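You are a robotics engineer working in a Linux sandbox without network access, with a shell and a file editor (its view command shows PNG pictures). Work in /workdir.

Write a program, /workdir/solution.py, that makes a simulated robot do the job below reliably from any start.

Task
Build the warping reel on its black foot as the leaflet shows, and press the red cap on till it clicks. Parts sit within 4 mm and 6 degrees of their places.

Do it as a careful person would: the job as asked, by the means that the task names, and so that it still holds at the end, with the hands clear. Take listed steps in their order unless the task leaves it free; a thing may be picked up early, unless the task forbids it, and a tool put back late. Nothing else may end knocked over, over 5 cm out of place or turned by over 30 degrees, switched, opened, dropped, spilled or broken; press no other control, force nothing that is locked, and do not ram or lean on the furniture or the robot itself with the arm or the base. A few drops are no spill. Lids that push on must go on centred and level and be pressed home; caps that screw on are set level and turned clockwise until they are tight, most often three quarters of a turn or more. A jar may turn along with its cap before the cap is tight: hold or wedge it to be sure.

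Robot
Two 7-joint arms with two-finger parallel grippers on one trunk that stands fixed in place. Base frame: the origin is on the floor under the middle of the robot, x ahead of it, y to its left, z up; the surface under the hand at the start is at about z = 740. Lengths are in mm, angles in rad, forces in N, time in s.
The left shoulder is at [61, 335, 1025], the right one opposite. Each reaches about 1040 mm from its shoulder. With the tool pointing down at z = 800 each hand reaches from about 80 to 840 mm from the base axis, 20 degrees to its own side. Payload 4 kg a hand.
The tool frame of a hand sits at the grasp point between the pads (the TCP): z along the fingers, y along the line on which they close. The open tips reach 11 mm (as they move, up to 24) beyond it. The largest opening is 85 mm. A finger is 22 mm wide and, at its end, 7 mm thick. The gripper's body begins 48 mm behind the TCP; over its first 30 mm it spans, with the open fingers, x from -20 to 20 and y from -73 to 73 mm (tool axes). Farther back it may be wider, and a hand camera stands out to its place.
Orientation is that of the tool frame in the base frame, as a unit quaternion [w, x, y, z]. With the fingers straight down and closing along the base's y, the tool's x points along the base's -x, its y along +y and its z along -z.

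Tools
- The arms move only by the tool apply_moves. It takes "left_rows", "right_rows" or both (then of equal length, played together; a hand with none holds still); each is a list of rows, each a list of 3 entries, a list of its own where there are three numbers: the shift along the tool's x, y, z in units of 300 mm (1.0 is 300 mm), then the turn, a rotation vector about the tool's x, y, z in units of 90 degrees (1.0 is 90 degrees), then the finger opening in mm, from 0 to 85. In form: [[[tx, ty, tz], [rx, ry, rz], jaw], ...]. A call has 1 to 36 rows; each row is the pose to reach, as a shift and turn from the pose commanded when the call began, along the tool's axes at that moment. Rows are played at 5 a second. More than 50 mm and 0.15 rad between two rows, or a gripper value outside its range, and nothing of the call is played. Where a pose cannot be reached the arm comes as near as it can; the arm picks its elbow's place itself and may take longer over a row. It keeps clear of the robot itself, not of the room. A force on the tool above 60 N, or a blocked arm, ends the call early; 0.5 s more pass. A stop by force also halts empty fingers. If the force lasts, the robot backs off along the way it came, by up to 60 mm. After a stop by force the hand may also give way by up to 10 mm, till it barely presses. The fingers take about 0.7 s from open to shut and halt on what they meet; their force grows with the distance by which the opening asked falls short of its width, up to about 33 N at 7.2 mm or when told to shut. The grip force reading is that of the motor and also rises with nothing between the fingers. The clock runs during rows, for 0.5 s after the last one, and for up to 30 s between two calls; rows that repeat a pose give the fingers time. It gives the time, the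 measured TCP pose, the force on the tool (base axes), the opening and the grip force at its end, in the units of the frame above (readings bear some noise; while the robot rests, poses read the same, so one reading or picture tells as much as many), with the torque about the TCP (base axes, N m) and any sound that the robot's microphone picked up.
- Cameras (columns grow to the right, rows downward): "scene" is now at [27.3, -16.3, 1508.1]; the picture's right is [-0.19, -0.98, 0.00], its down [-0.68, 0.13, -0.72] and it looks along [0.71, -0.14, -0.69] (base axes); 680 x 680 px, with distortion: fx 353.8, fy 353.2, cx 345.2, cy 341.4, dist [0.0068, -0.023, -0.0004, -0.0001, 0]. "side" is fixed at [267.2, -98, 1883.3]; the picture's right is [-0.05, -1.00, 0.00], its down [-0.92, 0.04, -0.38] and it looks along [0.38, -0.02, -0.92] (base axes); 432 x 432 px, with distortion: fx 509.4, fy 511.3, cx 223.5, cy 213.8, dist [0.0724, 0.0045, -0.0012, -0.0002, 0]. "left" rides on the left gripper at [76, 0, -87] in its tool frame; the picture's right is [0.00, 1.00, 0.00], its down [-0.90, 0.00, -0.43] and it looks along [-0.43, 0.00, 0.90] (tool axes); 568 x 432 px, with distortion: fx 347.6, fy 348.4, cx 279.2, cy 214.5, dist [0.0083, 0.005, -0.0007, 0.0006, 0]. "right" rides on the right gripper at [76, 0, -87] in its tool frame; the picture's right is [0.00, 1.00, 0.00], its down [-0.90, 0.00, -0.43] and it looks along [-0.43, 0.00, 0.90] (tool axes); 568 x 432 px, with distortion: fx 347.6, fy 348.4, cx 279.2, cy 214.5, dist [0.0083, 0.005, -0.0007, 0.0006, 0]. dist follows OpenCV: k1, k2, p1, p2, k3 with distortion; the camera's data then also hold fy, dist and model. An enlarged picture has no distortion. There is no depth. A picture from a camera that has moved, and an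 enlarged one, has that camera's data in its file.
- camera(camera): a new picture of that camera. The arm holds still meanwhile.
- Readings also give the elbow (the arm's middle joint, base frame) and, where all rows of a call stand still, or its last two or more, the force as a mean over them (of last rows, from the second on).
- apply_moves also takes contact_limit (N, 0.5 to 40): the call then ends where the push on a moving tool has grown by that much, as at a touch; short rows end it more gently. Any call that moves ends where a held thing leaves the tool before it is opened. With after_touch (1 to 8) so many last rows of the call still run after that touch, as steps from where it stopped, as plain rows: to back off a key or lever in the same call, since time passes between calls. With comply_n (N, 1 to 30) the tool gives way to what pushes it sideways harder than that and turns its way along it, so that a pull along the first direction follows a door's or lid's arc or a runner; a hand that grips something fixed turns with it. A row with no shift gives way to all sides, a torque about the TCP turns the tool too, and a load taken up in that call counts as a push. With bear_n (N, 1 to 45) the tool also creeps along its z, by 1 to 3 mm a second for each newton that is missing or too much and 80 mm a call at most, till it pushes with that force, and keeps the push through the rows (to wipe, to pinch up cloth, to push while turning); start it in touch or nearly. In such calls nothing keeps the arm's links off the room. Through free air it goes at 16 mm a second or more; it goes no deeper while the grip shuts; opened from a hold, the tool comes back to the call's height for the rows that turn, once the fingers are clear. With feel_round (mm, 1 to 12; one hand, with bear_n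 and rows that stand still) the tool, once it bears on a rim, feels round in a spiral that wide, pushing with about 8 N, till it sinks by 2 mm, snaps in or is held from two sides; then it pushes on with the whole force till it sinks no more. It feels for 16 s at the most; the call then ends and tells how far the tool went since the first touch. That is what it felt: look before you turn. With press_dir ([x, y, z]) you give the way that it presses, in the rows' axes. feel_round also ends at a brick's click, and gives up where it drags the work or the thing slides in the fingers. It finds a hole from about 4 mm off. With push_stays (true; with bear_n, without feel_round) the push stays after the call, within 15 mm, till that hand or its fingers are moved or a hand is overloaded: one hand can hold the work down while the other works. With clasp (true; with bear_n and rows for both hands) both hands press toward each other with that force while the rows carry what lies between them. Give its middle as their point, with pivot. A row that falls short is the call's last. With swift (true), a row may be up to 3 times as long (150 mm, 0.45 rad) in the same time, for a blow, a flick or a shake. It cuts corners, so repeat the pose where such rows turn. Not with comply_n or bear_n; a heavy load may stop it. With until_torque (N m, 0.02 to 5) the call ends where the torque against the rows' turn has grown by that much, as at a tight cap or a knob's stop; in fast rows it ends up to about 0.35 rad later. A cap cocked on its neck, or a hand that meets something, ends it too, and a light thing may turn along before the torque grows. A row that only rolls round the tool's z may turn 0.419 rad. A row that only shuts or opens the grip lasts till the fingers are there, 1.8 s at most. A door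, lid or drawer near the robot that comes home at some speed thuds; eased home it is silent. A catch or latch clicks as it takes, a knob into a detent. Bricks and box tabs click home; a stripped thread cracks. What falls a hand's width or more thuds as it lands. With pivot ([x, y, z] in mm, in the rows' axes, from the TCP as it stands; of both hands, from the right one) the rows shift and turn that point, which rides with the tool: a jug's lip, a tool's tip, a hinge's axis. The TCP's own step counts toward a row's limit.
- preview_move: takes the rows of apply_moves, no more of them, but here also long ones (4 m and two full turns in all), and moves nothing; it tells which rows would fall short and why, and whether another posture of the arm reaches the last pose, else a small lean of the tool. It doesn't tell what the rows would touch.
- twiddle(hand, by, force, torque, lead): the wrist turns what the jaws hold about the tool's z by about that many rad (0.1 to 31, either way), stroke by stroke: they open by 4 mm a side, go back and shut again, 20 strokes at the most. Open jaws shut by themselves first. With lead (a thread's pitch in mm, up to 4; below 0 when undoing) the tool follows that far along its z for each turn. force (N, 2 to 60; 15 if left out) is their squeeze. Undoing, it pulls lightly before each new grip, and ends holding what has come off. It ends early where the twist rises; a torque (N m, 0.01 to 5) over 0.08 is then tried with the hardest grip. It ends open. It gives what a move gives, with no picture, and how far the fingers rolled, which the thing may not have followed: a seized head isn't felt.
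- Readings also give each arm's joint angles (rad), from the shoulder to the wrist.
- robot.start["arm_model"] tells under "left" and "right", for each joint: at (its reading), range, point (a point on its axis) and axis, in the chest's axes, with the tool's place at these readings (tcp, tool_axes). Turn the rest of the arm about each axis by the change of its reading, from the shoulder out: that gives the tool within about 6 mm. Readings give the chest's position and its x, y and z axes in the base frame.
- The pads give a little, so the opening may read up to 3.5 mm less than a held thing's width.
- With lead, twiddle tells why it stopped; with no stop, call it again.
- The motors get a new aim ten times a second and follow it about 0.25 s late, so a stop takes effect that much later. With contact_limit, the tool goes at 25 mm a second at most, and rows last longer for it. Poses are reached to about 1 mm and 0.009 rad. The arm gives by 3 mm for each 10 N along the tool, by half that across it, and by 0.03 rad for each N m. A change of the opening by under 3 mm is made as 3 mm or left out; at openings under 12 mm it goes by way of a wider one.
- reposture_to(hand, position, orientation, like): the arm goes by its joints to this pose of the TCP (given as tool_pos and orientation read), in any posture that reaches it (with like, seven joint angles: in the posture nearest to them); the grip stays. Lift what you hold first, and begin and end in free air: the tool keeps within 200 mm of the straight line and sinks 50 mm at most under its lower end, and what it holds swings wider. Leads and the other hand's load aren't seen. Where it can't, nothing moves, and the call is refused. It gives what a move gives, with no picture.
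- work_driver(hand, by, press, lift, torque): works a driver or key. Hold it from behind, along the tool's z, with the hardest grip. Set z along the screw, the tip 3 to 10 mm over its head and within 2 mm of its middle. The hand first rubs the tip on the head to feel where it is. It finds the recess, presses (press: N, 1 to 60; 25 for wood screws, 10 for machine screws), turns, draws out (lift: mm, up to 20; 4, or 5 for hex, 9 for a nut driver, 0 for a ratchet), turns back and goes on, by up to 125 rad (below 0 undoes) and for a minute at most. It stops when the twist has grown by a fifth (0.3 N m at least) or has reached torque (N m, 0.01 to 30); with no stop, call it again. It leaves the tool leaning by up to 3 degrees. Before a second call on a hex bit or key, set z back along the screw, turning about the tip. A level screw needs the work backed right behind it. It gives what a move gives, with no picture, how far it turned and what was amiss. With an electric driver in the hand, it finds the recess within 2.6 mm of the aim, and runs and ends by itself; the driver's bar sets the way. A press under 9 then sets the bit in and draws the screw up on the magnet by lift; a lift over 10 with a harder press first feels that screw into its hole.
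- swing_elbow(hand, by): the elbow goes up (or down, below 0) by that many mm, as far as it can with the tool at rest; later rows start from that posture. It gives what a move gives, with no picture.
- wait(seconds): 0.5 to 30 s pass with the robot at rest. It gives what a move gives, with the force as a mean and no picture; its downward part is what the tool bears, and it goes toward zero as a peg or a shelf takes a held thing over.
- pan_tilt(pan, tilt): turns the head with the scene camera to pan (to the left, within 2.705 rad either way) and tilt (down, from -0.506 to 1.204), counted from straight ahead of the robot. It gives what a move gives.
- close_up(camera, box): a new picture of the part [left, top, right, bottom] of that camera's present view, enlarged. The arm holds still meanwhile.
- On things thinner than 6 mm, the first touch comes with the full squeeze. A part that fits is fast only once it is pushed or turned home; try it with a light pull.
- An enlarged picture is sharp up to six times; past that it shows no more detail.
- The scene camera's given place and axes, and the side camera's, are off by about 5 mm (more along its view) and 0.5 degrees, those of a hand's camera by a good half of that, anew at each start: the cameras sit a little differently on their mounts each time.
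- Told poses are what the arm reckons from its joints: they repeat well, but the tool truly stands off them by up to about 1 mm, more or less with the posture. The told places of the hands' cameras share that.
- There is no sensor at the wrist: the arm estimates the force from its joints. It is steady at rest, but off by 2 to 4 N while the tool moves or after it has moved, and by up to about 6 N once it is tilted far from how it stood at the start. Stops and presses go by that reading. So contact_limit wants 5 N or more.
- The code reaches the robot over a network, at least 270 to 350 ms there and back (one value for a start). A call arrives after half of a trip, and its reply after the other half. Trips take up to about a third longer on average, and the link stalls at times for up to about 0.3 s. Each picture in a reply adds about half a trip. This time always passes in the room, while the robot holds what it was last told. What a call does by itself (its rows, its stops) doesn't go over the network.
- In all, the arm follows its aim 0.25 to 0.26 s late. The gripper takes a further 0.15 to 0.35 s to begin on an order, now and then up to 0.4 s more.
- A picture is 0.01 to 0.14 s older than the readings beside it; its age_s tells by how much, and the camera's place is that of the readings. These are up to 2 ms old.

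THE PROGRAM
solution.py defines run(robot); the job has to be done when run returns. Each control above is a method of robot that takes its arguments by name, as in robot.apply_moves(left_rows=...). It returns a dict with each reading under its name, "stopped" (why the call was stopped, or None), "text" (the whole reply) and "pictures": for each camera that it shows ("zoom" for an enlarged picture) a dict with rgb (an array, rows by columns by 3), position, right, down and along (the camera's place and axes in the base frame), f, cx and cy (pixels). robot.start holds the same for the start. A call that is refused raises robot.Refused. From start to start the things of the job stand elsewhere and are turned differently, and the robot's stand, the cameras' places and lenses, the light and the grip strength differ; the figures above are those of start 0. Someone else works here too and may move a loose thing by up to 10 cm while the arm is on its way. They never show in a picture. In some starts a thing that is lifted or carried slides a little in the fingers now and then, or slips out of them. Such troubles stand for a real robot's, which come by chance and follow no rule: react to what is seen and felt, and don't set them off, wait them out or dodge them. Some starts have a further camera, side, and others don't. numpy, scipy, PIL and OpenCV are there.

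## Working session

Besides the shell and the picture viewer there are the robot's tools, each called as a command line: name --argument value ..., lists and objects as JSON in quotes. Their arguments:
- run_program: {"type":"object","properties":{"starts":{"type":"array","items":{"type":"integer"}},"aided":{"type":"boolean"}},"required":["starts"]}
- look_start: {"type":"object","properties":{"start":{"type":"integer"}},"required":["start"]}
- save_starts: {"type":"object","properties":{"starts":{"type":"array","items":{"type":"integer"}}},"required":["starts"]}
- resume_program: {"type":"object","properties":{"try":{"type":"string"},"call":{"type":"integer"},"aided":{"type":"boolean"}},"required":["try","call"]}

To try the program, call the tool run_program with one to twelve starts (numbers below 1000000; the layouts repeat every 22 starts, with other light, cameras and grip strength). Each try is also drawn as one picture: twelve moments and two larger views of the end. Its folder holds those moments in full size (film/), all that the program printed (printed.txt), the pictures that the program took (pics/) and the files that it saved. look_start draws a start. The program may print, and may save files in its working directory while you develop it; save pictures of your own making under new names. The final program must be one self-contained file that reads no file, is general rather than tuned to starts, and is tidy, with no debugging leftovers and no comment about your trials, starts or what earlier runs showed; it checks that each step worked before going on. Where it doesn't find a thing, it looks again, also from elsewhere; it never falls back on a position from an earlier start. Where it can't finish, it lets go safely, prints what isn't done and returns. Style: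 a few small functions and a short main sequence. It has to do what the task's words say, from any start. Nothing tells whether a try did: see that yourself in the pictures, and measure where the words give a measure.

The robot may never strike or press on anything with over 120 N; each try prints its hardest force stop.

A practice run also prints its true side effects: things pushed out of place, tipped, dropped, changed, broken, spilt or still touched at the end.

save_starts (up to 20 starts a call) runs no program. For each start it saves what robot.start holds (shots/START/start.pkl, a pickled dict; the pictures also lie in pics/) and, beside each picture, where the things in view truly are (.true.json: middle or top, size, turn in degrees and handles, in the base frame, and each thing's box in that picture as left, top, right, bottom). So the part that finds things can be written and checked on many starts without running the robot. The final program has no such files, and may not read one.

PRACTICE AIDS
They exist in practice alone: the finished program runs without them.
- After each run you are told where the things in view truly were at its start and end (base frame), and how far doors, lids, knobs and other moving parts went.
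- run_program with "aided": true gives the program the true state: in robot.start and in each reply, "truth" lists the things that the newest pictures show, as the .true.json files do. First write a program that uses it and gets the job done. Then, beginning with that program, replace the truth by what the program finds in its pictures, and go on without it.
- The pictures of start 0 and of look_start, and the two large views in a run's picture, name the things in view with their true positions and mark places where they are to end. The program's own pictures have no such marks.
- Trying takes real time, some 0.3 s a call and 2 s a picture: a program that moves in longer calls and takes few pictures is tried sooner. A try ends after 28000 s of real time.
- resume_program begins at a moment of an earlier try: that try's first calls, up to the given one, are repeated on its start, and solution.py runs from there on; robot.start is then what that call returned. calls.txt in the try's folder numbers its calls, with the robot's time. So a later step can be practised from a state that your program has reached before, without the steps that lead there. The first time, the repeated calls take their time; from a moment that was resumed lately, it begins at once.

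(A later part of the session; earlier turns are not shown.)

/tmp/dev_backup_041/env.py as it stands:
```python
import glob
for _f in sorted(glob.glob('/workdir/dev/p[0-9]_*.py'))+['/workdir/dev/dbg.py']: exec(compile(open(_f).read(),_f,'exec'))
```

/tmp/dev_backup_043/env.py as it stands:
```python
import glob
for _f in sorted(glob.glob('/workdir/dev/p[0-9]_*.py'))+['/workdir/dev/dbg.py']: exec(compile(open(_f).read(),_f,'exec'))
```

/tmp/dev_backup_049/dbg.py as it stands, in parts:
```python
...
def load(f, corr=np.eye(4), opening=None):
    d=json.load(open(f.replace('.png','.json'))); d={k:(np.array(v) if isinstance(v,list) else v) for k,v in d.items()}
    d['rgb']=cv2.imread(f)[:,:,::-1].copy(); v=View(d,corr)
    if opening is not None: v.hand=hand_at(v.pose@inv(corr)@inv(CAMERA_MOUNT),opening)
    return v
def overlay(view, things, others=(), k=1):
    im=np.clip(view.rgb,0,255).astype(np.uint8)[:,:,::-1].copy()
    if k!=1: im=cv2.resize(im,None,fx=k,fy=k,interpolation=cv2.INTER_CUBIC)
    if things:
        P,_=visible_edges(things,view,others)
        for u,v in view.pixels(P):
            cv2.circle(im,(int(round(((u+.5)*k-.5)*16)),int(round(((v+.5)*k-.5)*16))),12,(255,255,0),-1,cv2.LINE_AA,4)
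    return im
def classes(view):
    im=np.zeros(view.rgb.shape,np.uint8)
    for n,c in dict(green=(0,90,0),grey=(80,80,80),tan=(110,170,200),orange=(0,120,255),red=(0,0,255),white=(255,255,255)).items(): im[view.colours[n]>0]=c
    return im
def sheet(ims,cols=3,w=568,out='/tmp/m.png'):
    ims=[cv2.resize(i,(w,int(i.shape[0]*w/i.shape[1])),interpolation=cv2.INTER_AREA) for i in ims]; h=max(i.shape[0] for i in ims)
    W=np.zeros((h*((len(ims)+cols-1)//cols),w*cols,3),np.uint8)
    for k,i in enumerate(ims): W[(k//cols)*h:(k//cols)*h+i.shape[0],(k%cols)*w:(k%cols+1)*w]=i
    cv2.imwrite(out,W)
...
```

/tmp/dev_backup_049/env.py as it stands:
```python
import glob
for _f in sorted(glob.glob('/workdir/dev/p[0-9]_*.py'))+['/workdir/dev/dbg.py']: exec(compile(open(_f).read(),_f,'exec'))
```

run_program --starts '[289,290,291,292,293,294,295,296,297,298,299,300]'

```text
start 289: the program ran to its end; ended at 3429 s after 807 calls; force stops 0; side effects: none; picture: runs/049_start289/film.png
truly, at the start (base frame, mm): reel foot middle [695.0, -2.0, 841.0], turned -66.0 degrees; cross arm middle [711.0, 150.0, 755.0], turned -4.0 degrees; cross arm middle [715.0, 206.0, 755.0], turned -4.0 degrees; cross arm middle [719.0, 262.0, 755.0], turned -4.0 degrees; cross arm middle [723.0, 318.0, 755.0], turned -4.0 degrees; reel stave middle [710.0, -280.0, 824.0], turned -90.0 degrees; reel stave middle [710.0, -340.0, 824.0], turned -90.0 degrees; reel stave middle [768.0, -280.0, 824.0], turned -90.0 degrees; reel stave middle [768.0, -340.0, 824.0], turned -90.0 degrees; white bearing ring middle [645.0, -241.0, 750.0], turned -104.0 degrees; red end cap middle [631.0, -397.0, 754.0], turned 151.0 degrees; stave rack middle [700.0, -310.0, 752.0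], turned -90.0 degrees; arm board middle [717.0, 234.0, 743.0], turned -94.0 degrees
truly, at the end (base frame, mm): reel foot middle [695.0, -2.0, 841.0], turned -66.0 degrees; cross arm middle [695.0, -2.0, 783.0], turned -74.0 degrees; cross arm middle [694.0, -2.0, 783.0], turned 17.0 degrees; cross arm middle [719.0, 262.0, 755.0], turned -4.0 degrees; cross arm middle [723.0, 318.0, 755.0], turned -4.0 degrees; reel stave middle [726.0, -113.0, 852.0], turned -85.0 degrees; reel stave middle [805.0, 30.0, 852.0], turned -59.0 degrees; reel stave middle [663.0, 108.0, 852.0], turned -68.0 degrees; reel stave middle [603.0, -366.0, 755.0], turned -131.0 degrees; white bearing ring middle [695.0, -2.0, 770.0], turned -107.0 degrees; red end cap middle [622.0, -411.0, 749.0], turned 161.0 degrees; blue towel middle [640.0, 516.0, 766.0], its own corners [[584.0, 430.0, 749.0], [617.0, 485.0, 741.0], [675.0, 600.0, 741.0], [580.0, 480.0, 754.0]], 16% lying open
the stave slipped out of the fingers
there is no stave that can be taken
there is no stave that can be taken
there is no stave that can be taken
there is no stave that can be taken
there is no stave that can be taken
there is no stave that can be taken
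there is no stave that can be taken
there is no stave that can be taken
there is no stave that can be taken
Not done: stave, cross arm, cross arm, cap

start 290: the program ran to its end; ended at 747 s after 314 calls; force stops 0; side effects: none; picture: runs/049_start290/film.png
truly, at the start (base frame, mm): reel foot middle [668.0, 32.0, 841.0], turned -169.0 degrees; cross arm middle [708.0, 211.0, 755.0], turned 4.0 degrees; cross arm middle [704.0, 267.0, 755.0], turned 4.0 degrees; cross arm middle [700.0, 323.0, 755.0], turned 4.0 degrees; cross arm middle [696.0, 378.0, 755.0], turned 4.0 degrees; reel stave middle [733.0, -243.0, 824.0], turned -101.0 degrees; reel stave middle [722.0, -302.0, 824.0], turned -101.0 degrees; reel stave middle [790.0, -253.0, 824.0], turned -101.0 degrees; reel stave middle [779.0, -312.0, 824.0], turned -101.0 degrees; white bearing ring middle [620.0, -219.0, 750.0], turned 111.0 degrees; red end cap middle [594.0, -327.0, 753.0], turned -116.0 degrees; arm board middle [702.0, 295.0, 743.0], turned -86.0 degrees
truly, at the end (base frame, mm): reel foot middle [668.0, 32.0, 841.0], turned -169.0 degrees; cross arm middle [668.0, 31.0, 783.0], turned -69.0 degrees; cross arm middle [668.0, 31.0, 783.0], turned 21.0 degrees; cross arm middle [669.0, 32.0, 921.0], turned -69.0 degrees; cross arm middle [668.0, 31.0, 921.0], turned 21.0 degrees; reel stave middle [710.0, -76.0, 852.0], turned -79.0 degrees; reel stave middle [775.0, 73.0, 852.0], turned -67.0 degrees; reel stave middle [627.0, 139.0, 852.0], turned -57.0 degrees; reel stave middle [561.0, -11.0, 852.0], turned -76.0 degrees; white bearing ring middle [669.0, 32.0, 770.0], turned 99.0 degrees; red end cap middle [668.0, 32.0, 941.0], turned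 -82.0 degrees; blue towel middle [640.0, 566.0, 766.0], its own corners [[584.0, 480.0, 749.0], [617.0, 535.0, 741.0], [675.0, 650.0, 741.0], [580.0, 530.0, 754.0]], 16% lying open
the bearing ring is not where it was
the cross arm doesn't go home

start 291: the program ran to its end; ended at 691 s after 288 calls; force stops 0; side effects: none; picture: runs/049_start291/film.png
truly, at the start (base frame, mm): reel foot middle [671.0, -93.0, 841.0], turned -18.0 degrees; cross arm middle [660.0, 56.0, 755.0], turned 0.0 degrees; cross arm middle [660.0, 112.0, 755.0], turned 0.0 degrees; cross arm middle [660.0, 168.0, 755.0], turned 0.0 degrees; cross arm middle [660.0, 224.0, 755.0], turned 0.0 degrees; reel stave middle [660.0, -380.0, 824.0], turned -90.0 degrees; reel stave middle [660.0, -440.0, 824.0], turned -90.0 degrees; reel stave middle [718.0, -380.0, 824.0], turned -90.0 degrees; reel stave middle [718.0, -440.0, 824.0], turned -90.0 degrees; white bearing ring middle [541.0, -351.0, 749.0], turned -60.0 degrees; red end cap middle [768.0, -447.0, 749.0], turned 110.0 degrees; arm board middle [660.0, 140.0, 743.0], turned -90.0 degrees
truly, at the end (base frame, mm): reel foot middle [671.0, -93.0, 841.0], turned -18.0 degrees; cross arm middle [672.0, -93.0, 783.0], turned -65.0 degrees; cross arm middle [672.0, -93.0, 783.0], turned 25.0 degrees; cross arm middle [672.0, -93.0, 921.0], turned -65.0 degrees; cross arm middle [672.0, -93.0, 921.0], turned 25.0 degrees; reel stave middle [721.0, -197.0, 852.0], turned -54.0 degrees; reel stave middle [776.0, -44.0, 852.0], turned -62.0 degrees; reel stave middle [623.0, 11.0, 852.0], turned -25.0 degrees; reel stave middle [568.0, -141.0, 852.0], turned -71.0 degrees; white bearing ring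 middle [672.0, -92.0, 770.0], turned 16.0 degrees; red end cap middle [671.0, -93.0, 941.0], turned 130.0 degrees; blue towel middle [590.0, 416.0, 766.0], its own corners [[534.0, 330.0, 749.0], [567.0, 385.0, 741.0], [625.0, 500.0, 741.0], [530.0, 380.0, 754.0]], 16% lying open; stave rack middle [650.0, -410.0, 752.0], turned -90.0 degrees

start 292: the program ran to its end; ended at 844 s after 340 calls; force stops 0; side effects: none; picture: runs/049_start292/film.png
truly, at the start (base frame, mm): 
truly, at the end (base frame, mm): reel foot middle [602.0, -113.0, 841.0], turned -28.0 degrees; cross arm middle [602.0, -114.0, 783.0], turned -83.0 degrees; cross arm middle [601.0, -113.0, 783.0], turned 6.0 degrees; cross arm middle [602.0, -114.0, 921.0], turned -83.0 degrees; cross arm middle [601.0, -114.0, 921.0], turned 6.0 degrees; reel stave middle [615.0, -227.0, 852.0], turned -81.0 degrees; reel stave middle [715.0, -102.0, 852.0], turned -70.0 degrees; reel stave middle [588.0, 0.0, 852.0], turned -50.0 degrees; reel stave middle [487.0, -125.0, 852.0], turned -80.0 degrees; white bearing ring middle [601.0, -113.0, 770.0], turned -35.0 degrees; red end cap middle [602.0, -113.0, 941.0], turned -131.0 degrees; blue towel middle [590.0, 466.0, 766.0], its own corners [[534.0, 380.0, 749.0], [567.0, 435.0, 741.0], [625.0, 550.0, 741.0], [530.0, 430.0, 754.0]], 16% lying open; stave rack middle [667.0, -367.0, 752.0], turned -82.0 degrees
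the cap slipped out of the fingers
the cap slipped out of the fingers

start 293: the program ran to its end; ended at 783 s after 328 calls; force stops 0; side effects: none; picture: runs/049_start293/film.png
truly, at the start (base frame, mm): reel foot middle [634.0, 35.0, 841.0], turned 57.0 degrees; cross arm middle [631.0, 232.0, 755.0], turned 162.0 degrees; cross arm middle [653.0, 307.0, 755.0], turned -3.0 degrees; cross arm middle [656.0, 362.0, 755.0], turned -3.0 degrees; cross arm middle [660.0, 418.0, 755.0], turned -3.0 degrees; reel stave middle [660.0, -180.0, 824.0], turned -90.0 degrees; reel stave middle [660.0, -240.0, 824.0], turned -90.0 degrees; reel stave middle [718.0, -180.0, 824.0], turned -90.0 degrees; reel stave middle [718.0, -240.0, 824.0], turned -90.0 degrees; white bearing ring middle [704.0, -299.0, 748.0], turned 29.0 degrees; red end cap middle [746.0, -132.0, 755.0], turned 137.0 degrees; arm board middle [655.0, 335.0, 743.0], turned -93.0 degrees
truly, at the end (base frame, mm): reel foot middle [634.0, 35.0, 841.0], turned 57.0 degrees; cross arm middle [634.0, 35.0, 783.0], turned 104.0 degrees; cross arm middle [634.0, 35.0, 783.0], turned 14.0 degrees; cross arm middle [635.0, 35.0, 921.0], turned -76.0 degrees; cross arm middle [634.0, 35.0, 921.0], turned 14.0 degrees; reel stave middle [662.0, -77.0, 852.0], turned -59.0 degrees; reel stave middle [746.0, 63.0, 852.0], turned -59.0 degrees; reel stave middle [607.0, 146.0, 852.0], turned -9.0 degrees; reel stave middle [522.0, 8.0, 852.0], turned -65.0 degrees; white bearing ring middle [634.0, 35.0, 770.0], turned 11.0 degrees; red end cap middle [634.0, 35.0, 941.0], turned 115.0 degrees; blue towel middle [590.0, 616.0, 766.0], its own corners [[534.0, 530.0, 749.0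], [567.0, 585.0, 741.0], [625.0, 700.0, 741.0], [530.0, 580.0, 754.0]], 16% lying open; arm board middle [655.0, 335.0, 743.0], turned -93.0 degrees
the cross arm slipped out of the fingers
the cross arm is not where it was

start 294: the program ran to its end; ended at 688 s after 289 calls; force stops 0; side effects: none; picture: runs/049_start294/film.png
truly, at the start (base frame, mm): reel foot middle [688.0, 30.0, 841.0], turned -12.0 degrees; cross arm middle [657.0, 249.0, 755.0], turned 1.0 degrees; cross arm middle [656.0, 305.0, 755.0], turned 1.0 degrees; cross arm middle [655.0, 361.0, 755.0], turned 1.0 degrees; cross arm middle [654.0, 417.0, 755.0], turned 1.0 degrees; reel stave middle [677.0, -211.0, 824.0], turned -79.0 degrees; reel stave middle [689.0, -270.0, 824.0], turned -79.0 degrees; reel stave middle [734.0, -200.0, 824.0], turned -79.0 degrees; reel stave middle [746.0, -259.0, 824.0], turned -79.0 degrees; white bearing ring middle [622.0, -214.0, 750.0], turned -172.0 degrees; red end cap middle [536.0, -241.0, 749.0], turned -90.0 degrees; stave rack middle [673.0, -243.0, 752.0], turned -79.0 degrees; arm board middle [656.0, 333.0, 743.0], turned -89.0 degrees
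truly, at the end (base frame, mm): reel foot middle [709.0, 96.0, 841.0], turned -11.0 degrees; cross arm middle [708.0, 96.0, 783.0], turned -46.0 degrees; cross arm middle [708.0, 96.0, 783.0], turned 45.0 degrees; cross arm middle [708.0, 96.0, 921.0], turned -46.0 degrees; cross arm middle [709.0, 96.0, 921.0], turned 44.0 degrees; reel stave middle [628.0, 178.0, 852.0], turned -45.0 degrees; reel stave middle [626.0, 15.0, 852.0], turned -57.0 degrees; reel stave middle [789.0, 14.0, 852.0], turned -57.0 degrees; reel stave middle [790.0, 176.0, 852.0], turned 15.0 degrees; white bearing ring middle [709.0, 96.0, 770.0], turned -119.0 degrees; red end cap middle [709.0, 96.0, 941.0], turned -73.0 degrees; blue towel middle [590.0, 616.0, 766.0], its own corners [[534.0, 530.0, 749.0], [567.0, 585.0, 741.0], [625.0, 700.0, 741.0], [530.0, 580.0, 754.0]], 16% lying open; arm board middle [656.0, 333.0, 743.0], turned -89.0 degrees

start 295: the program ran to its end; ended at 752 s after 321 calls; force stops 0; side effects: none; picture: runs/049_start295/film.png
truly, at the start (base frame, mm): reel foot middle [673.0, 16.0, 841.0], turned -165.0 degrees; cross arm middle [544.0, 247.0, 755.0], turned -11.0 degrees; cross arm middle [655.0, 305.0, 755.0], turned -2.0 degrees; cross arm middle [658.0, 361.0, 755.0], turned -2.0 degrees; cross arm middle [660.0, 417.0, 755.0], turned -2.0 degrees; reel stave middle [672.0, -184.0, 824.0], turned -86.0 degrees; reel stave middle [677.0, -244.0, 824.0], turned -86.0 degrees; reel stave middle [730.0, -180.0, 824.0], turned -86.0 degrees; reel stave middle [734.0, -240.0, 824.0], turned -86.0 degrees; white bearing ring middle [563.0, -200.0, 750.0], turned -53.0 degrees; red end cap middle [566.0, -307.0,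 753.0], turned -38.0 degrees; arm board middle [657.0, 333.0, 743.0], turned -92.0 degrees
truly, at the end (base frame, mm): reel foot middle [673.0, 16.0, 841.0], turned -165.0 degrees; cross arm middle [673.0, 16.0, 783.0], turned -57.0 degrees; cross arm middle [673.0, 16.0, 783.0], turned 34.0 degrees; cross arm middle [674.0, 16.0, 921.0], turned -57.0 degrees; cross arm middle [673.0, 16.0, 921.0], turned 34.0 degrees; reel stave middle [736.0, -80.0, 852.0], turned -97.0 degrees; reel stave middle [768.0, 80.0, 852.0], turned -73.0 degrees; reel stave middle [610.0, 112.0, 852.0], turned -46.0 degrees; reel stave middle [578.0, -49.0, 852.0], turned -139.0 degrees; white bearing ring middle [674.0, 16.0, 770.0], turned -76.0 degrees; red end cap middle [673.0, 16.0, 941.0], turned 52.0 degrees; blue towel middle [590.0, 616.0, 766.0], its own corners [[534.0, 530.0, 749.0], [567.0, 585.0, 741.0], [625.0, 700.0, 741.0], [530.0, 580.0, 754.0]], 16% lying open; arm board middle [657.0, 333.0, 743.0], turned -92.0 degrees
the cross arm is not where it was

start 296: the program ran to its end; ended at 707 s after 288 calls; force stops 0; side effects: none; picture: runs/049_start296/film.png
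truly, at the start (base frame, mm): 
truly, at the end (base frame, mm): reel foot middle [599.0, -145.0, 841.0], turned 160.0 degrees; cross arm middle [599.0, -145.0, 783.0], turned -83.0 degrees; cross arm middle [599.0, -146.0, 783.0], turned 6.0 degrees; cross arm middle [599.0, -145.0, 921.0], turned -83.0 degrees; cross arm middle [598.0, -145.0, 921.0], turned 6.0 degrees; reel stave middle [612.0, -260.0, 852.0], turned -30.0 degrees; reel stave middle [713.0, -134.0, 852.0], turned -51.0 degrees; reel stave middle [585.0, -32.0, 852.0], turned -84.0 degrees; reel stave middle [485.0, -157.0, 852.0], turned -75.0 degrees; white bearing ring middle [599.0, -145.0, 770.0], turned -37.0 degrees; red end cap middle [599.0, -145.0, 941.0], turned -103.0 degrees; blue towel middle [540.0, 416.0, 766.0], its own corners [[484.0, 330.0, 749.0], [517.0, 385.0, 741.0], [575.0, 500.0, 741.0], [480.0, 380.0, 754.0]], 16% lying open; stave rack middle [623.0, -438.0, 752.0], turned -80.0 degrees

start 297: the program ran to its end; ended at 687 s after 287 calls; force stops 0; side effects: none; picture: runs/049_start297/film.png
truly, at the start (base frame, mm): reel foot middle [661.0, 52.0, 841.0], turned 31.0 degrees; cross arm middle [653.0, 235.0, 755.0], turned 8.0 degrees; cross arm middle [710.0, 312.0, 755.0], turned 0.0 degrees; cross arm middle [710.0, 368.0, 755.0], turned 0.0 degrees; cross arm middle [710.0, 424.0, 755.0], turned 0.0 degrees; reel stave middle [710.0, -180.0, 824.0], turned -90.0 degrees; reel stave middle [710.0, -240.0, 824.0], turned -90.0 degrees; reel stave middle [768.0, -180.0, 824.0], turned -90.0 degrees; reel stave middle [768.0, -240.0, 824.0], turned -90.0 degrees; white bearing ring middle [588.0, -169.0, 749.0], turned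 -56.0 degrees; red end cap middle [666.0, -300.0, 752.0], turned -178.0 degrees; stave rack middle [700.0, -210.0, 752.0], turned -90.0 degrees; arm board middle [710.0, 340.0, 743.0], turned -90.0 degrees
truly, at the end (base frame, mm): reel foot middle [661.0, 52.0, 841.0], turned 31.0 degrees; cross arm middle [661.0, 52.0, 783.0], turned -70.0 degrees; cross arm middle [661.0, 52.0, 783.0], turned 20.0 degrees; cross arm middle [661.0, 52.0, 921.0], turned -70.0 degrees; cross arm middle [661.0, 52.0, 921.0], turned 20.0 degrees; reel stave middle [700.0, -57.0, 852.0], turned -81.0 degrees; reel stave middle [768.0, 92.0, 852.0], turned -81.0 degrees; reel stave middle [623.0, 159.0, 852.0], turned -53.0 degrees; reel stave middle [553.0, 12.0, 852.0], turned -59.0 degrees; white bearing ring middle [661.0, 53.0, 770.0], turned -10.0 degrees; red end cap middle [661.0, 52.0, 941.0], turned -132.0 degrees; blue towel middle [640.0, 617.0, 766.0], its own corners [[584.0, 530.0, 749.0], [617.0, 585.0, 741.0], [675.0, 700.0, 741.0], [580.0, 580.0, 754.0]], 16% lying open

start 298: the program ran to its end; ended at 756 s after 313 calls; force stops 0; side effects: none; picture: runs/049_start298/film.png
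truly, at the start (base frame, mm): reel foot middle [545.0, -25.0, 841.0], turned 126.0 degrees; cross arm middle [608.0, 156.0, 755.0], turned 1.0 degrees; cross arm middle [607.0, 212.0, 755.0], turned 1.0 degrees; cross arm middle [606.0, 268.0, 755.0], turned 1.0 degrees; cross arm middle [604.0, 324.0, 755.0], turned 1.0 degrees; reel stave middle [603.0, -282.0, 824.0], turned -88.0 degrees; reel stave middle [605.0, -342.0, 824.0], turned -88.0 degrees; reel stave middle [661.0, -279.0, 824.0], turned -88.0 degrees; reel stave middle [663.0, -339.0, 824.0], turned -88.0 degrees; white bearing ring middle [642.0, -400.0, 748.0], turned -129.0 degrees; red end cap middle [635.0, -214.0, 751.0], turned 163.0 degrees; arm board middle [606.0, 240.0, 743.0], turned -89.0 degrees; blue towel middle [540.0, 516.0, 766.0], its own corners [[484.0, 430.0, 749.0], [517.0, 485.0, 741.0], [575.0, 600.0, 741.0], [480.0, 480.0, 754.0]], 16% lying open
truly, at the end (base frame, mm): reel foot middle [545.0, -25.0, 841.0], turned 126.0 degrees; cross arm middle [545.0, -26.0, 783.0], turned -78.0 degrees; cross arm middle [545.0, -25.0, 783.0], turned 11.0 degrees; cross arm middle [545.0, -26.0, 921.0], turned -78.0 degrees; cross arm middle [545.0, -26.0, 921.0], turned 11.0 degrees; reel stave middle [569.0, -138.0, 852.0], turned -83.0 degrees; reel stave middle [657.0, -3.0, 852.0], turned -43.0 degrees; reel stave middle [522.0, 87.0, 852.0], turned -45.0 degrees; reel stave middle [432.0, -48.0, 852.0], turned -22.0 degrees; white bearing ring middle [545.0, -25.0, 770.0], turned 170.0 degrees; red end cap middle [545.0, -25.0, 941.0], turned 104.0 degrees; blue towel middle [540.0, 516.0, 766.0], its own corners [[484.0, 430.0, 749.0], [517.0, 485.0, 741.0], [575.0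, 600.0, 741.0], [480.0, 480.0, 754.0]], 16% lying open; stave rack middle [594.0, -312.0, 752.0], turned -88.0 degrees
the cross arm doesn't go home

start 299: the program ran to its end; ended at 698 s after 294 calls; force stops 0; side effects: none; picture: runs/049_start299/film.png
truly, at the start (base frame, mm): reel foot middle [635.0, -22.0, 841.0], turned 127.0 degrees; cross arm middle [664.0, 153.0, 755.0], turned 9.0 degrees; cross arm middle [655.0, 209.0, 755.0], turned 9.0 degrees; cross arm middle [646.0, 264.0, 755.0], turned 9.0 degrees; cross arm middle [636.0, 319.0, 755.0], turned 9.0 degrees; reel stave middle [660.0, -280.0, 824.0], turned -90.0 degrees; reel stave middle [660.0, -340.0, 824.0], turned -90.0 degrees; reel stave middle [718.0, -280.0, 824.0], turned -90.0 degrees; reel stave middle [718.0, -340.0, 824.0], turned -90.0 degrees; white bearing ring middle [645.0, -402.0, 748.0], turned -62.0 degrees; red end cap middle [533.0, -307.0, 749.0], turned 87.0 degrees; arm board middle [650.0, 236.0, 743.0], turned -81.0 degrees; stave rack middle [650.0, -310.0, 752.0], turned -90.0 degrees
truly, at the end (base frame, mm): reel foot middle [635.0, -22.0, 841.0], turned 127.0 degrees; cross arm middle [635.0, -23.0, 783.0], turned -73.0 degrees; cross arm middle [636.0, -23.0, 783.0], turned 16.0 degrees; cross arm middle [636.0, -22.0, 921.0], turned -73.0 degrees; cross arm middle [636.0, -22.0, 921.0], turned 16.0 degrees; reel stave middle [668.0, -132.0, 852.0], turned -72.0 degrees; reel stave middle [746.0, 10.0, 852.0], turned -57.0 degrees; reel stave middle [602.0, 87.0, 852.0], turned -55.0 degrees; reel stave middle [526.0, -55.0, 852.0], turned -58.0 degrees; white bearing ring middle [636.0, -23.0, 770.0], turned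 -74.0 degrees; red end cap middle [635.0, -22.0, 941.0], turned 140.0 degrees; blue towel middle [590.0, 516.0, 766.0], its own corners [[534.0, 430.0, 749.0], [567.0, 485.0, 741.0], [625.0, 600.0, 741.0], [530.0, 480.0, 754.0]], 16% lying open

start 300: the program ran to its end; ended at 676 s after 285 calls; force stops 0; side effects: none; picture: runs/049_start300/film.png
truly, at the start (base frame, mm): reel foot middle [692.0, -118.0, 841.0], turned -45.0 degrees; cross arm middle [714.0, 106.0, 755.0], turned 0.0 degrees; cross arm middle [714.0, 162.0, 755.0], turned 0.0 degrees; cross arm middle [713.0, 218.0, 755.0], turned 0.0 degrees; cross arm middle [713.0, 274.0, 755.0], turned 0.0 degrees; reel stave middle [710.0, -330.0, 824.0], turned -90.0 degrees; reel stave middle [710.0, -390.0, 824.0], turned -90.0 degrees; reel stave middle [768.0, -330.0, 824.0], turned -90.0 degrees; reel stave middle [768.0, -390.0, 824.0], turned -90.0 degrees; white bearing ring middle [711.0, -451.0, 748.0], turned -21.0 degrees; red end cap middle [817.0, -364.0, 749.0], turned -86.0 degrees; stave rack middle [700.0, -360.0, 752.0], turned -90.0 degrees; arm board middle [714.0, 190.0, 743.0], turned -90.0 degrees
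truly, at the end (base frame, mm): reel foot middle [692.0, -118.0, 841.0], turned -45.0 degrees; cross arm middle [692.0, -118.0, 783.0], turned -79.0 degrees; cross arm middle [692.0, -118.0, 783.0], turned 11.0 degrees; cross arm middle [692.0, -118.0, 921.0], turned -79.0 degrees; cross arm middle [692.0, -118.0, 921.0], turned 11.0 degrees; reel stave middle [713.0, -231.0, 852.0], turned -98.0 degrees; reel stave middle [805.0, -96.0, 852.0], turned -72.0 degrees; reel stave middle [671.0, -5.0, 852.0], turned -68.0 degrees; reel stave middle [579.0, -139.0, 852.0], turned -132.0 degrees; white bearing ring middle [692.0, -118.0, 770.0], turned -64.0 degrees; red end cap middle [692.0, -118.0, 941.0], turned -75.0 degrees; blue towel middle [640.0, 467.0, 766.0], its own corners [[584.0, 380.0, 749.0], [617.0, 435.0, 741.0], [675.0, 550.0, 741.0], [580.0, 430.0, 754.0]], 16% lying open
```

```bash
cd /workdir; ls runs/049_start289 runs/049_start289/film; ls runs/049_start289/pics | wc -l; ls runs/049_start289/pics | grep png | sed -n 40,100p | tr '\n' ' '; sed -n 160,215p runs/049_start289/calls.txt | tr '\n' ';'
```

```text
runs/049_start289:
calls.txt
film
film.png
pics
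printed.txt
solution.py

runs/049_start289/film:
00_0s.png
01_61s.png
02_143s.png
03_236s.png
04_461s.png
05_787s.png
06_1110s.png
07_1412s.png
08_1975s.png
09_2449s.png
10_3197s.png
11_3429s.png
644
198_zoom.png 208_zoom.png 211_zoom.png 220_right.png 221_zoom.png 230_zoom.png 232_zoom.png 247_zoom.png 250_right.png 252_right.png 254_right.png 256_right.png 259_zoom.png 261_right.png 263_right.png 266_right.png 268_right.png 270_right.png 272_right.png 275_right.png 277_right.png 279_right.png 281_right.png 285_left.png 287_left.png 290_right.png 292_right.png 295_right.png 297_right.png 299_right.png 301_right.png 306_left.png 308_left.png 310_left.png 312_left.png 315_left.png 317_left.png 319_left.png 321_left.png 324_left.png 326_left.png 329_zoom.png 331_right.png 333_right.png 336_right.png 338_right.png 340_zoom.png 342_right.png 344_right.png 347_right.png 349_right.png 351_right.png 353_right.png 355_right.png 357_right.png 361_left.png 363_left.png 366_right.png 368_right.png 370_right.png 372_right.png 160 391.8 s apply_moves;161 392.2 s camera;162 392.6 s close_up;163 395.0 s apply_moves;164 396.3 s apply_moves;165 397.5 s apply_moves;166 398.8 s apply_moves;167 400.1 s apply_moves;168 401.3 s apply_moves;169 404.8 s apply_moves;170 406.8 s apply_moves;171 408.5 s apply_moves;172 408.9 s close_up;173 414.7 s apply_moves;174 415.1 s close_up;175 416.4 s apply_moves;176 419.9 s apply_moves;177 421.2 s apply_moves;178 422.4 s apply_moves;179 424.4 s apply_moves;180 426.5 s apply_moves;181 428.3 s apply_moves;182 436.2 s apply_moves;183 436.5 s camera;184 437.1 s close_up;185 439.6 s apply_moves;186 440.8 s apply_moves;187 442.2 s apply_moves;188 443.5 s apply_moves;189 447.1 s apply_moves;190 449.0 s apply_moves;191 450.6 s apply_moves;192 450.9 s close_up;193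 456.1 s apply_moves;194 456.4 s close_up;195 457.7 s apply_moves;196 461.1 s apply_moves;197 462.4 s apply_moves;198 463.6 s apply_moves;199 464.9 s apply_moves;200 466.2 s apply_moves;201 467.5 s apply_moves;202 469.5 s apply_moves;203 471.6 s apply_moves;204 473.4 s apply_moves;205 476.0 s apply_moves;206 478.1 s apply_moves;207 482.8 s apply_moves;208 483.2 s close_up;209 492.0 s apply_moves;210 492.3 s camera;211 494.4 s apply_moves;212 494.8 s camera;213 509.5 s apply_moves;214 509.9 s camera;215 512.1 s apply_moves;
```

View /workdir/runs/049_start289/film.png

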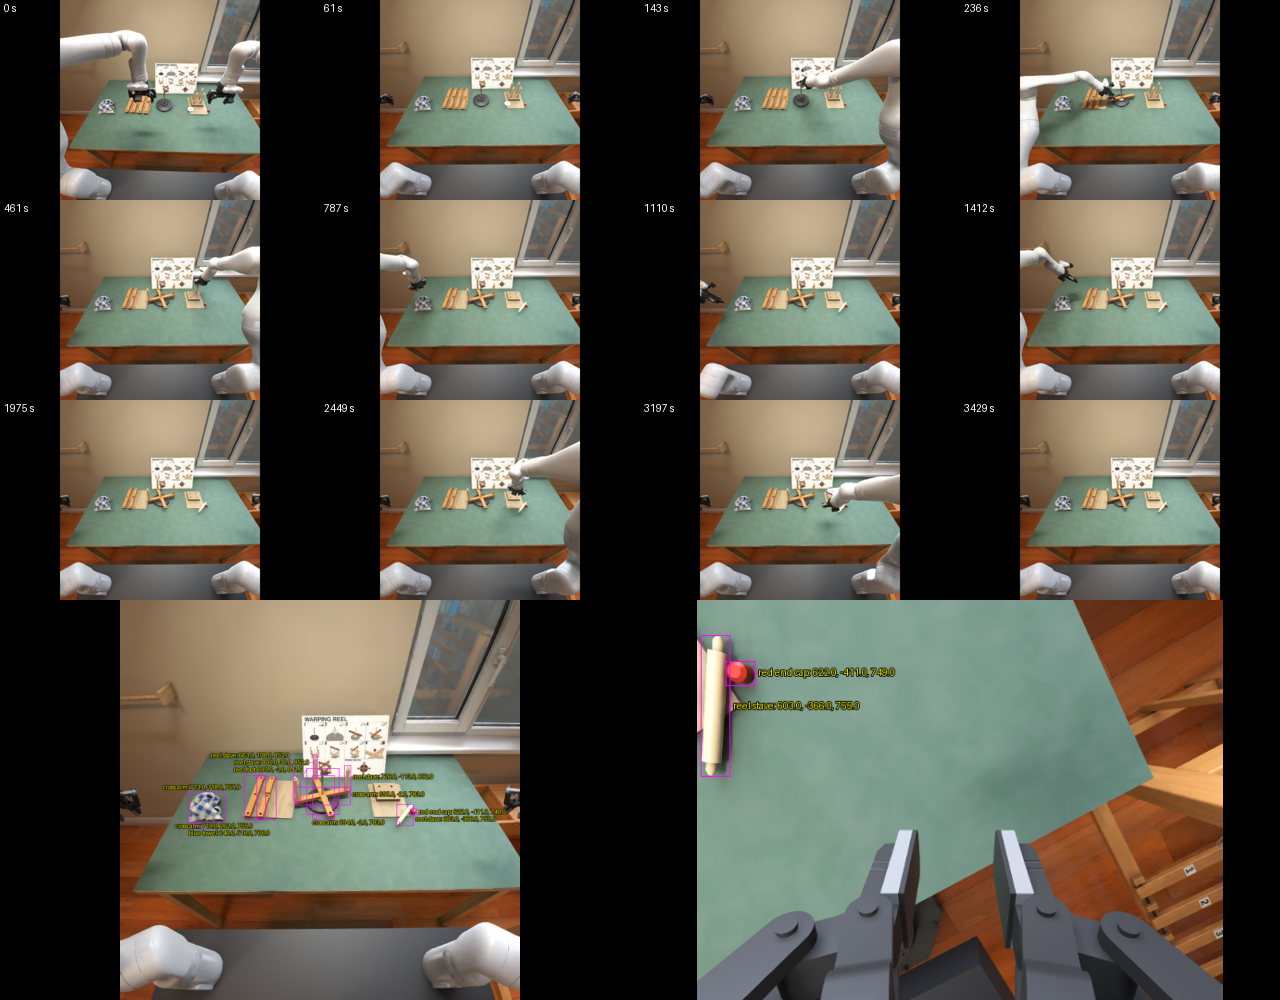

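View /workdir/runs/049_start294/film.png

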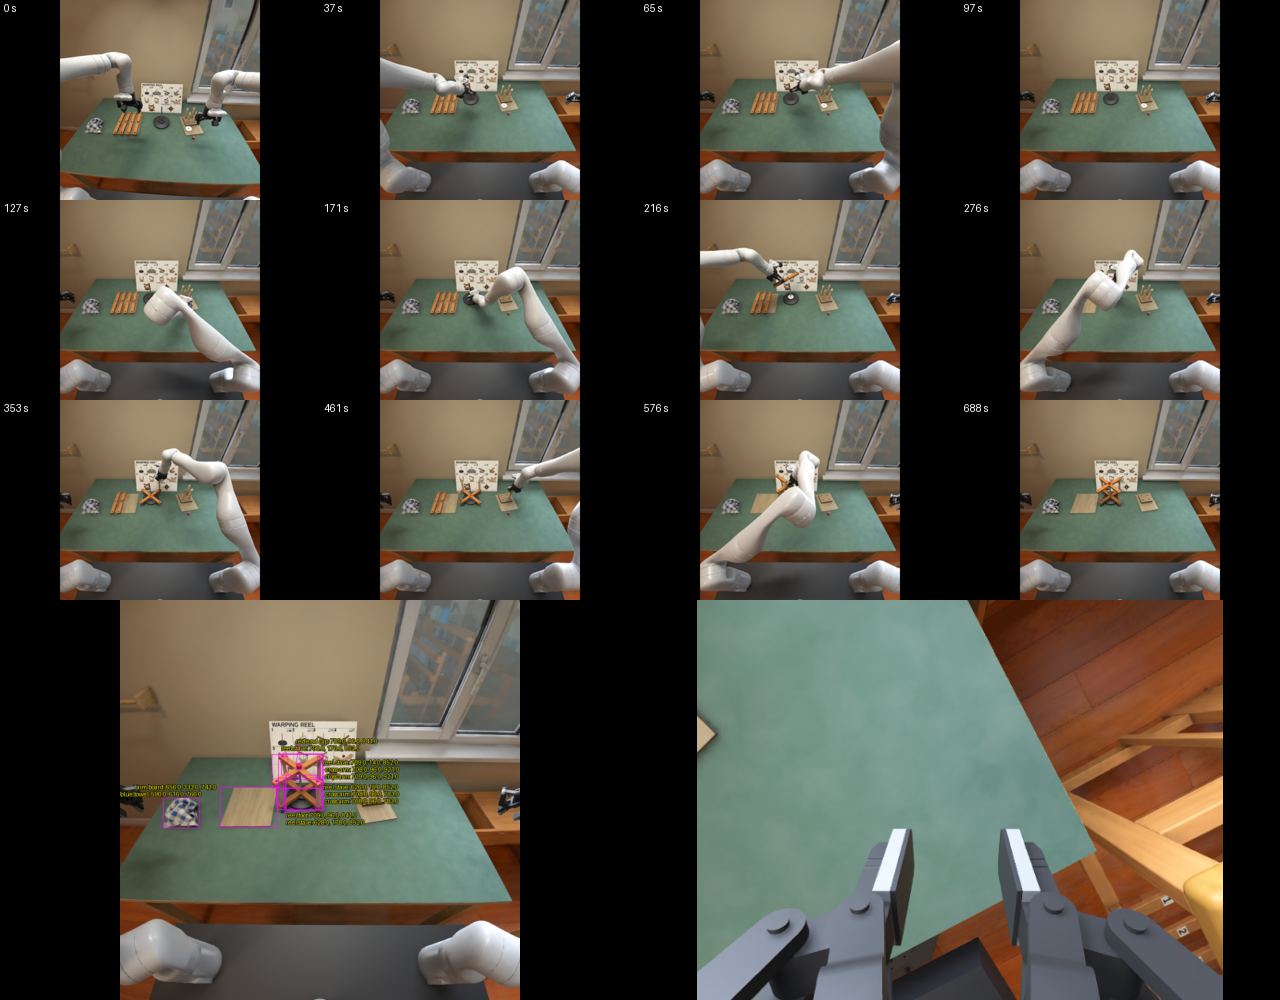

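```bash
cd /workdir; cat > /tmp/l.py <<'E'
exec(open('/workdir/dev/env.py').read())
P='runs/049_start289/pics/'
fs=['247_zoom','250_right','252_right','254_right','256_right','259_zoom']
ims=[]
for f in fs:
    v=load(P+f+'.png'); ims+=[overlay(v,[]),classes(v)]
sheet(ims,cols=4,w=440)
E
python3 /tmp/l.py; sed -n 1,130p dev/p2_vision.py
```

```text
# ---------------------------------------------------------------- pictures

HUES = {"green": (-0.17, 0.19), "grey": (0.03, 0.03), "tan": (0.19, 0.33), "orange": (0.45, 0.58),
        "red": (0.80, 0.12)}


class View:
    """A picture without distortion, with its camera's pose and the hand that shows in it."""

    def __init__(self, picture, correction=np.eye(4), hand=()):
        self.f, self.centre, self.hand = picture["f"], np.array([picture["cx"], picture["cy"]]) - 0.5, list(hand)
        self.rgb = np.ascontiguousarray(picture["rgb"]).astype(np.float32)
        if "dist" in picture:
            lens = np.array([[self.f, 0, self.centre[0]], [0, picture["fy"], self.centre[1]], [0, 0, 1]])
            ideal = lens.copy()
            ideal[1, 1] = self.f
            maps = cv2.initUndistortRectifyMap(lens, np.array(picture["dist"]), None, ideal,
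                                               self.rgb.shape[1::-1], cv2.CV_32FC1)
            self.rgb = cv2.remap(self.rgb, *maps, cv2.INTER_LINEAR, borderMode=cv2.BORDER_REPLICATE)
        axes = Rotation.from_matrix(np.c_[picture["right"], picture["down"], picture["along"]]).as_matrix()
        self.pose = frame(picture["position"], axes) @ correction
        self.eye, self.slopes = self.pose[:3, 3], {}
        self.table = np.ones(self.rgb.shape[:2], np.float32)

    def keep_to(self, corners):
        """Marks the pixels that show the table, given its corners."""
        grid = np.dstack(np.meshgrid(*(np.arange(size) for size in self.table.shape[::-1])))
        places, planes = self.on_level(grid[::4, ::4], TABLE_Z)[..., :2], ConvexHull(corners[:, :2]).equations
        inside = (places @ planes[:, :2].T + planes[:, 2]).max(2) < 0
        self.table = cv2.resize(inside.astype(np.float32), self.table.shape[::-1], interpolation=cv2.INTER_NEAREST)
        return self

    def pixels(self, points):
        local = (points - self.eye) @ self.pose[:3, :3]
        return self.f * local[..., :2] / np.maximum(local[..., 2:], 1e-3) + self.centre

    def rays(self, pixels):
        flat = (np.asarray(pixels, float) - self.centre) / self.f
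        return unit(np.concatenate([flat, np.ones_like(flat[..., :1])], -1) @ self.pose[:3, :3].T)

    def on_level(self, pixels, z):
        rays = self.rays(pixels)
        return self.eye + rays * (z - self.eye[2]) / np.minimum(rays[..., 2:], -1e-3)

    def shows(self, points, things=()):
        """Which points are in the picture, and hidden neither by these things nor by the hand."""
        pixels = self.pixels(points)
        shown = ((pixels > 4) & (pixels < np.array(self.rgb.shape[1::-1]) - 5)).all(1)
        for thing, swell in [(thing, -0.15) for thing in things] + [(thing, 0.8) for thing in self.hand]:
            shown[shown] = ~thing.hides(points[shown], self.eye, swell)
        return shown

    @staticmethod
    def sample(image, pixels):
        grid = pixels.astype(np.float32).reshape(len(pixels), -1, 2)
        return cv2.remap(image, grid, None, cv2.INTER_LINEAR).reshape(pixels.shape[:-1] + image.shape[2:])

    def contrast(self, pixels, normals, blur):
        """How sharply the colour changes along each normal, for the brightness there."""
        if blur not in self.slopes:
            soft = cv2.GaussianBlur(self.rgb, (0, 0), blur)
            dx, dy = (cv2.Sobel(soft, -1, *order, scale=blur / 8) for order in ((1, 0), (0, 1)))
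            light = cv2.GaussianBlur(soft.mean(2), (0, 0), 3 * blur)[..., None] + 40
            self.slopes[blur] = np.dstack([(dx * dx).sum(2), (dx * dy).sum(2), (dy * dy).sum(2)]) / light ** 2
        xx, xy, yy = np.moveaxis(self.sample(self.slopes[blur], pixels), -1, 0)
        x, y = normals[..., 0], normals[..., 1]
        across = np.sqrt(np.maximum(xx * x * x + 2 * xy * x * y + yy * y * y, 0))
        along = np.sqrt(np.maximum(xx * y * y - 2 * xy * x * y + yy * x * x, 0))
        return np.maximum(across - along, 0)

    @cached_property
    def colours(self):
        """A mask for each colour of the kit, with the table's green as the measure of the light."""
        logs = np.log(cv2.GaussianBlur(self.rgb, (0, 0), 1.0) + 4)
        hue, light = -np.diff(logs, axis=2), logs.mean(2)
        nearest = np.argmin([norm(hue - value, axis=2) for value in HUES.values()], axis=0)
        table = (nearest == 0) & (light > 3.8)
        table_light = np.log(110)
        if table.mean() > 0.03:
            hue, table_light = hue - 0.6 * (np.median(hue[table], 0) - HUES["green"]), np.median(light[table])
            nearest = np.argmin([norm(hue - value, axis=2) for value in HUES.values()], axis=0)
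        masks = {name: nearest == k for k, name in enumerate(HUES)}
        wood, burnt_out = masks["tan"] | masks["orange"], logs[..., 0] > np.log(252)
        reddish = (hue[..., 0] > 0.285) | (burnt_out & (hue[..., 1] > 0.285))
        masks["tan"], masks["orange"], masks["wood"] = wood & ~reddish, wood & reddish, wood | burnt_out
        masks["white"] = (norm(hue - (0.03, 0.04), axis=2) < 0.16) & (light > min(table_light + 0.35, 5.3))
        masks["grey"] &= ~masks["white"]
        return {name: mask.astype(np.float32) for name, mask in masks.items()}


# ---------------------------------------------------------------- fitting shapes to pictures

def visible_edges(things, view, others):
    """The points and directions of the things' edges that this view should show."""
    edges = []
    for thing in things:
        own = thing.shape.edges(carry(inv(thing.pose), view.eye))
        edges.append(np.hstack([carry(thing.pose, own[:, :3]), own[:, 3:] @ thing.pose[:3, :3].T]))
    edges = np.vstack(edges)
    edges = edges[view.shows(edges[:, :3], [*things, *others])]
    return edges[:, :3], edges[:, 3:]


def project_edges(view, points, directions):
    pixels = view.pixels(points)
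    along = unit(view.pixels(points + 0.2 * directions) - pixels)
    return pixels, along[..., ::-1] * (1, -1)


def edge_scores(things, views, others, moves, blur=1.0):
    """For each move of the things, the share of their edges that the views bear out."""
    moves, total, count = np.array(moves), 0.0, 0
    for view in views:
        points, directions = visible_edges(things, view, others)
        if len(points):
            thin = slice(None, None, 1 + len(points) * len(moves) // 300000)
            axes = moves[:, :3, :3].transpose(0, 2, 1)
            pixels, normals = project_edges(view, points[thin] @ axes + moves[:, None, :3, 3], directions[thin] @ axes)
            contrast = view.contrast(pixels, normals, blur)
            total += (contrast / (contrast + 0.02)).mean(1) * len(points)
            count += len(points)
    return np.zeros(len(moves)) + total / max(count, 40)


def edge_score(things, views, others=()):
    return edge_scores(things, views, others, [np.eye(4)])[0]


def likeness(things, views, others=()):
    """Like the edge score, with as much weight on the details that tell how a part lies as on all of it."""
```

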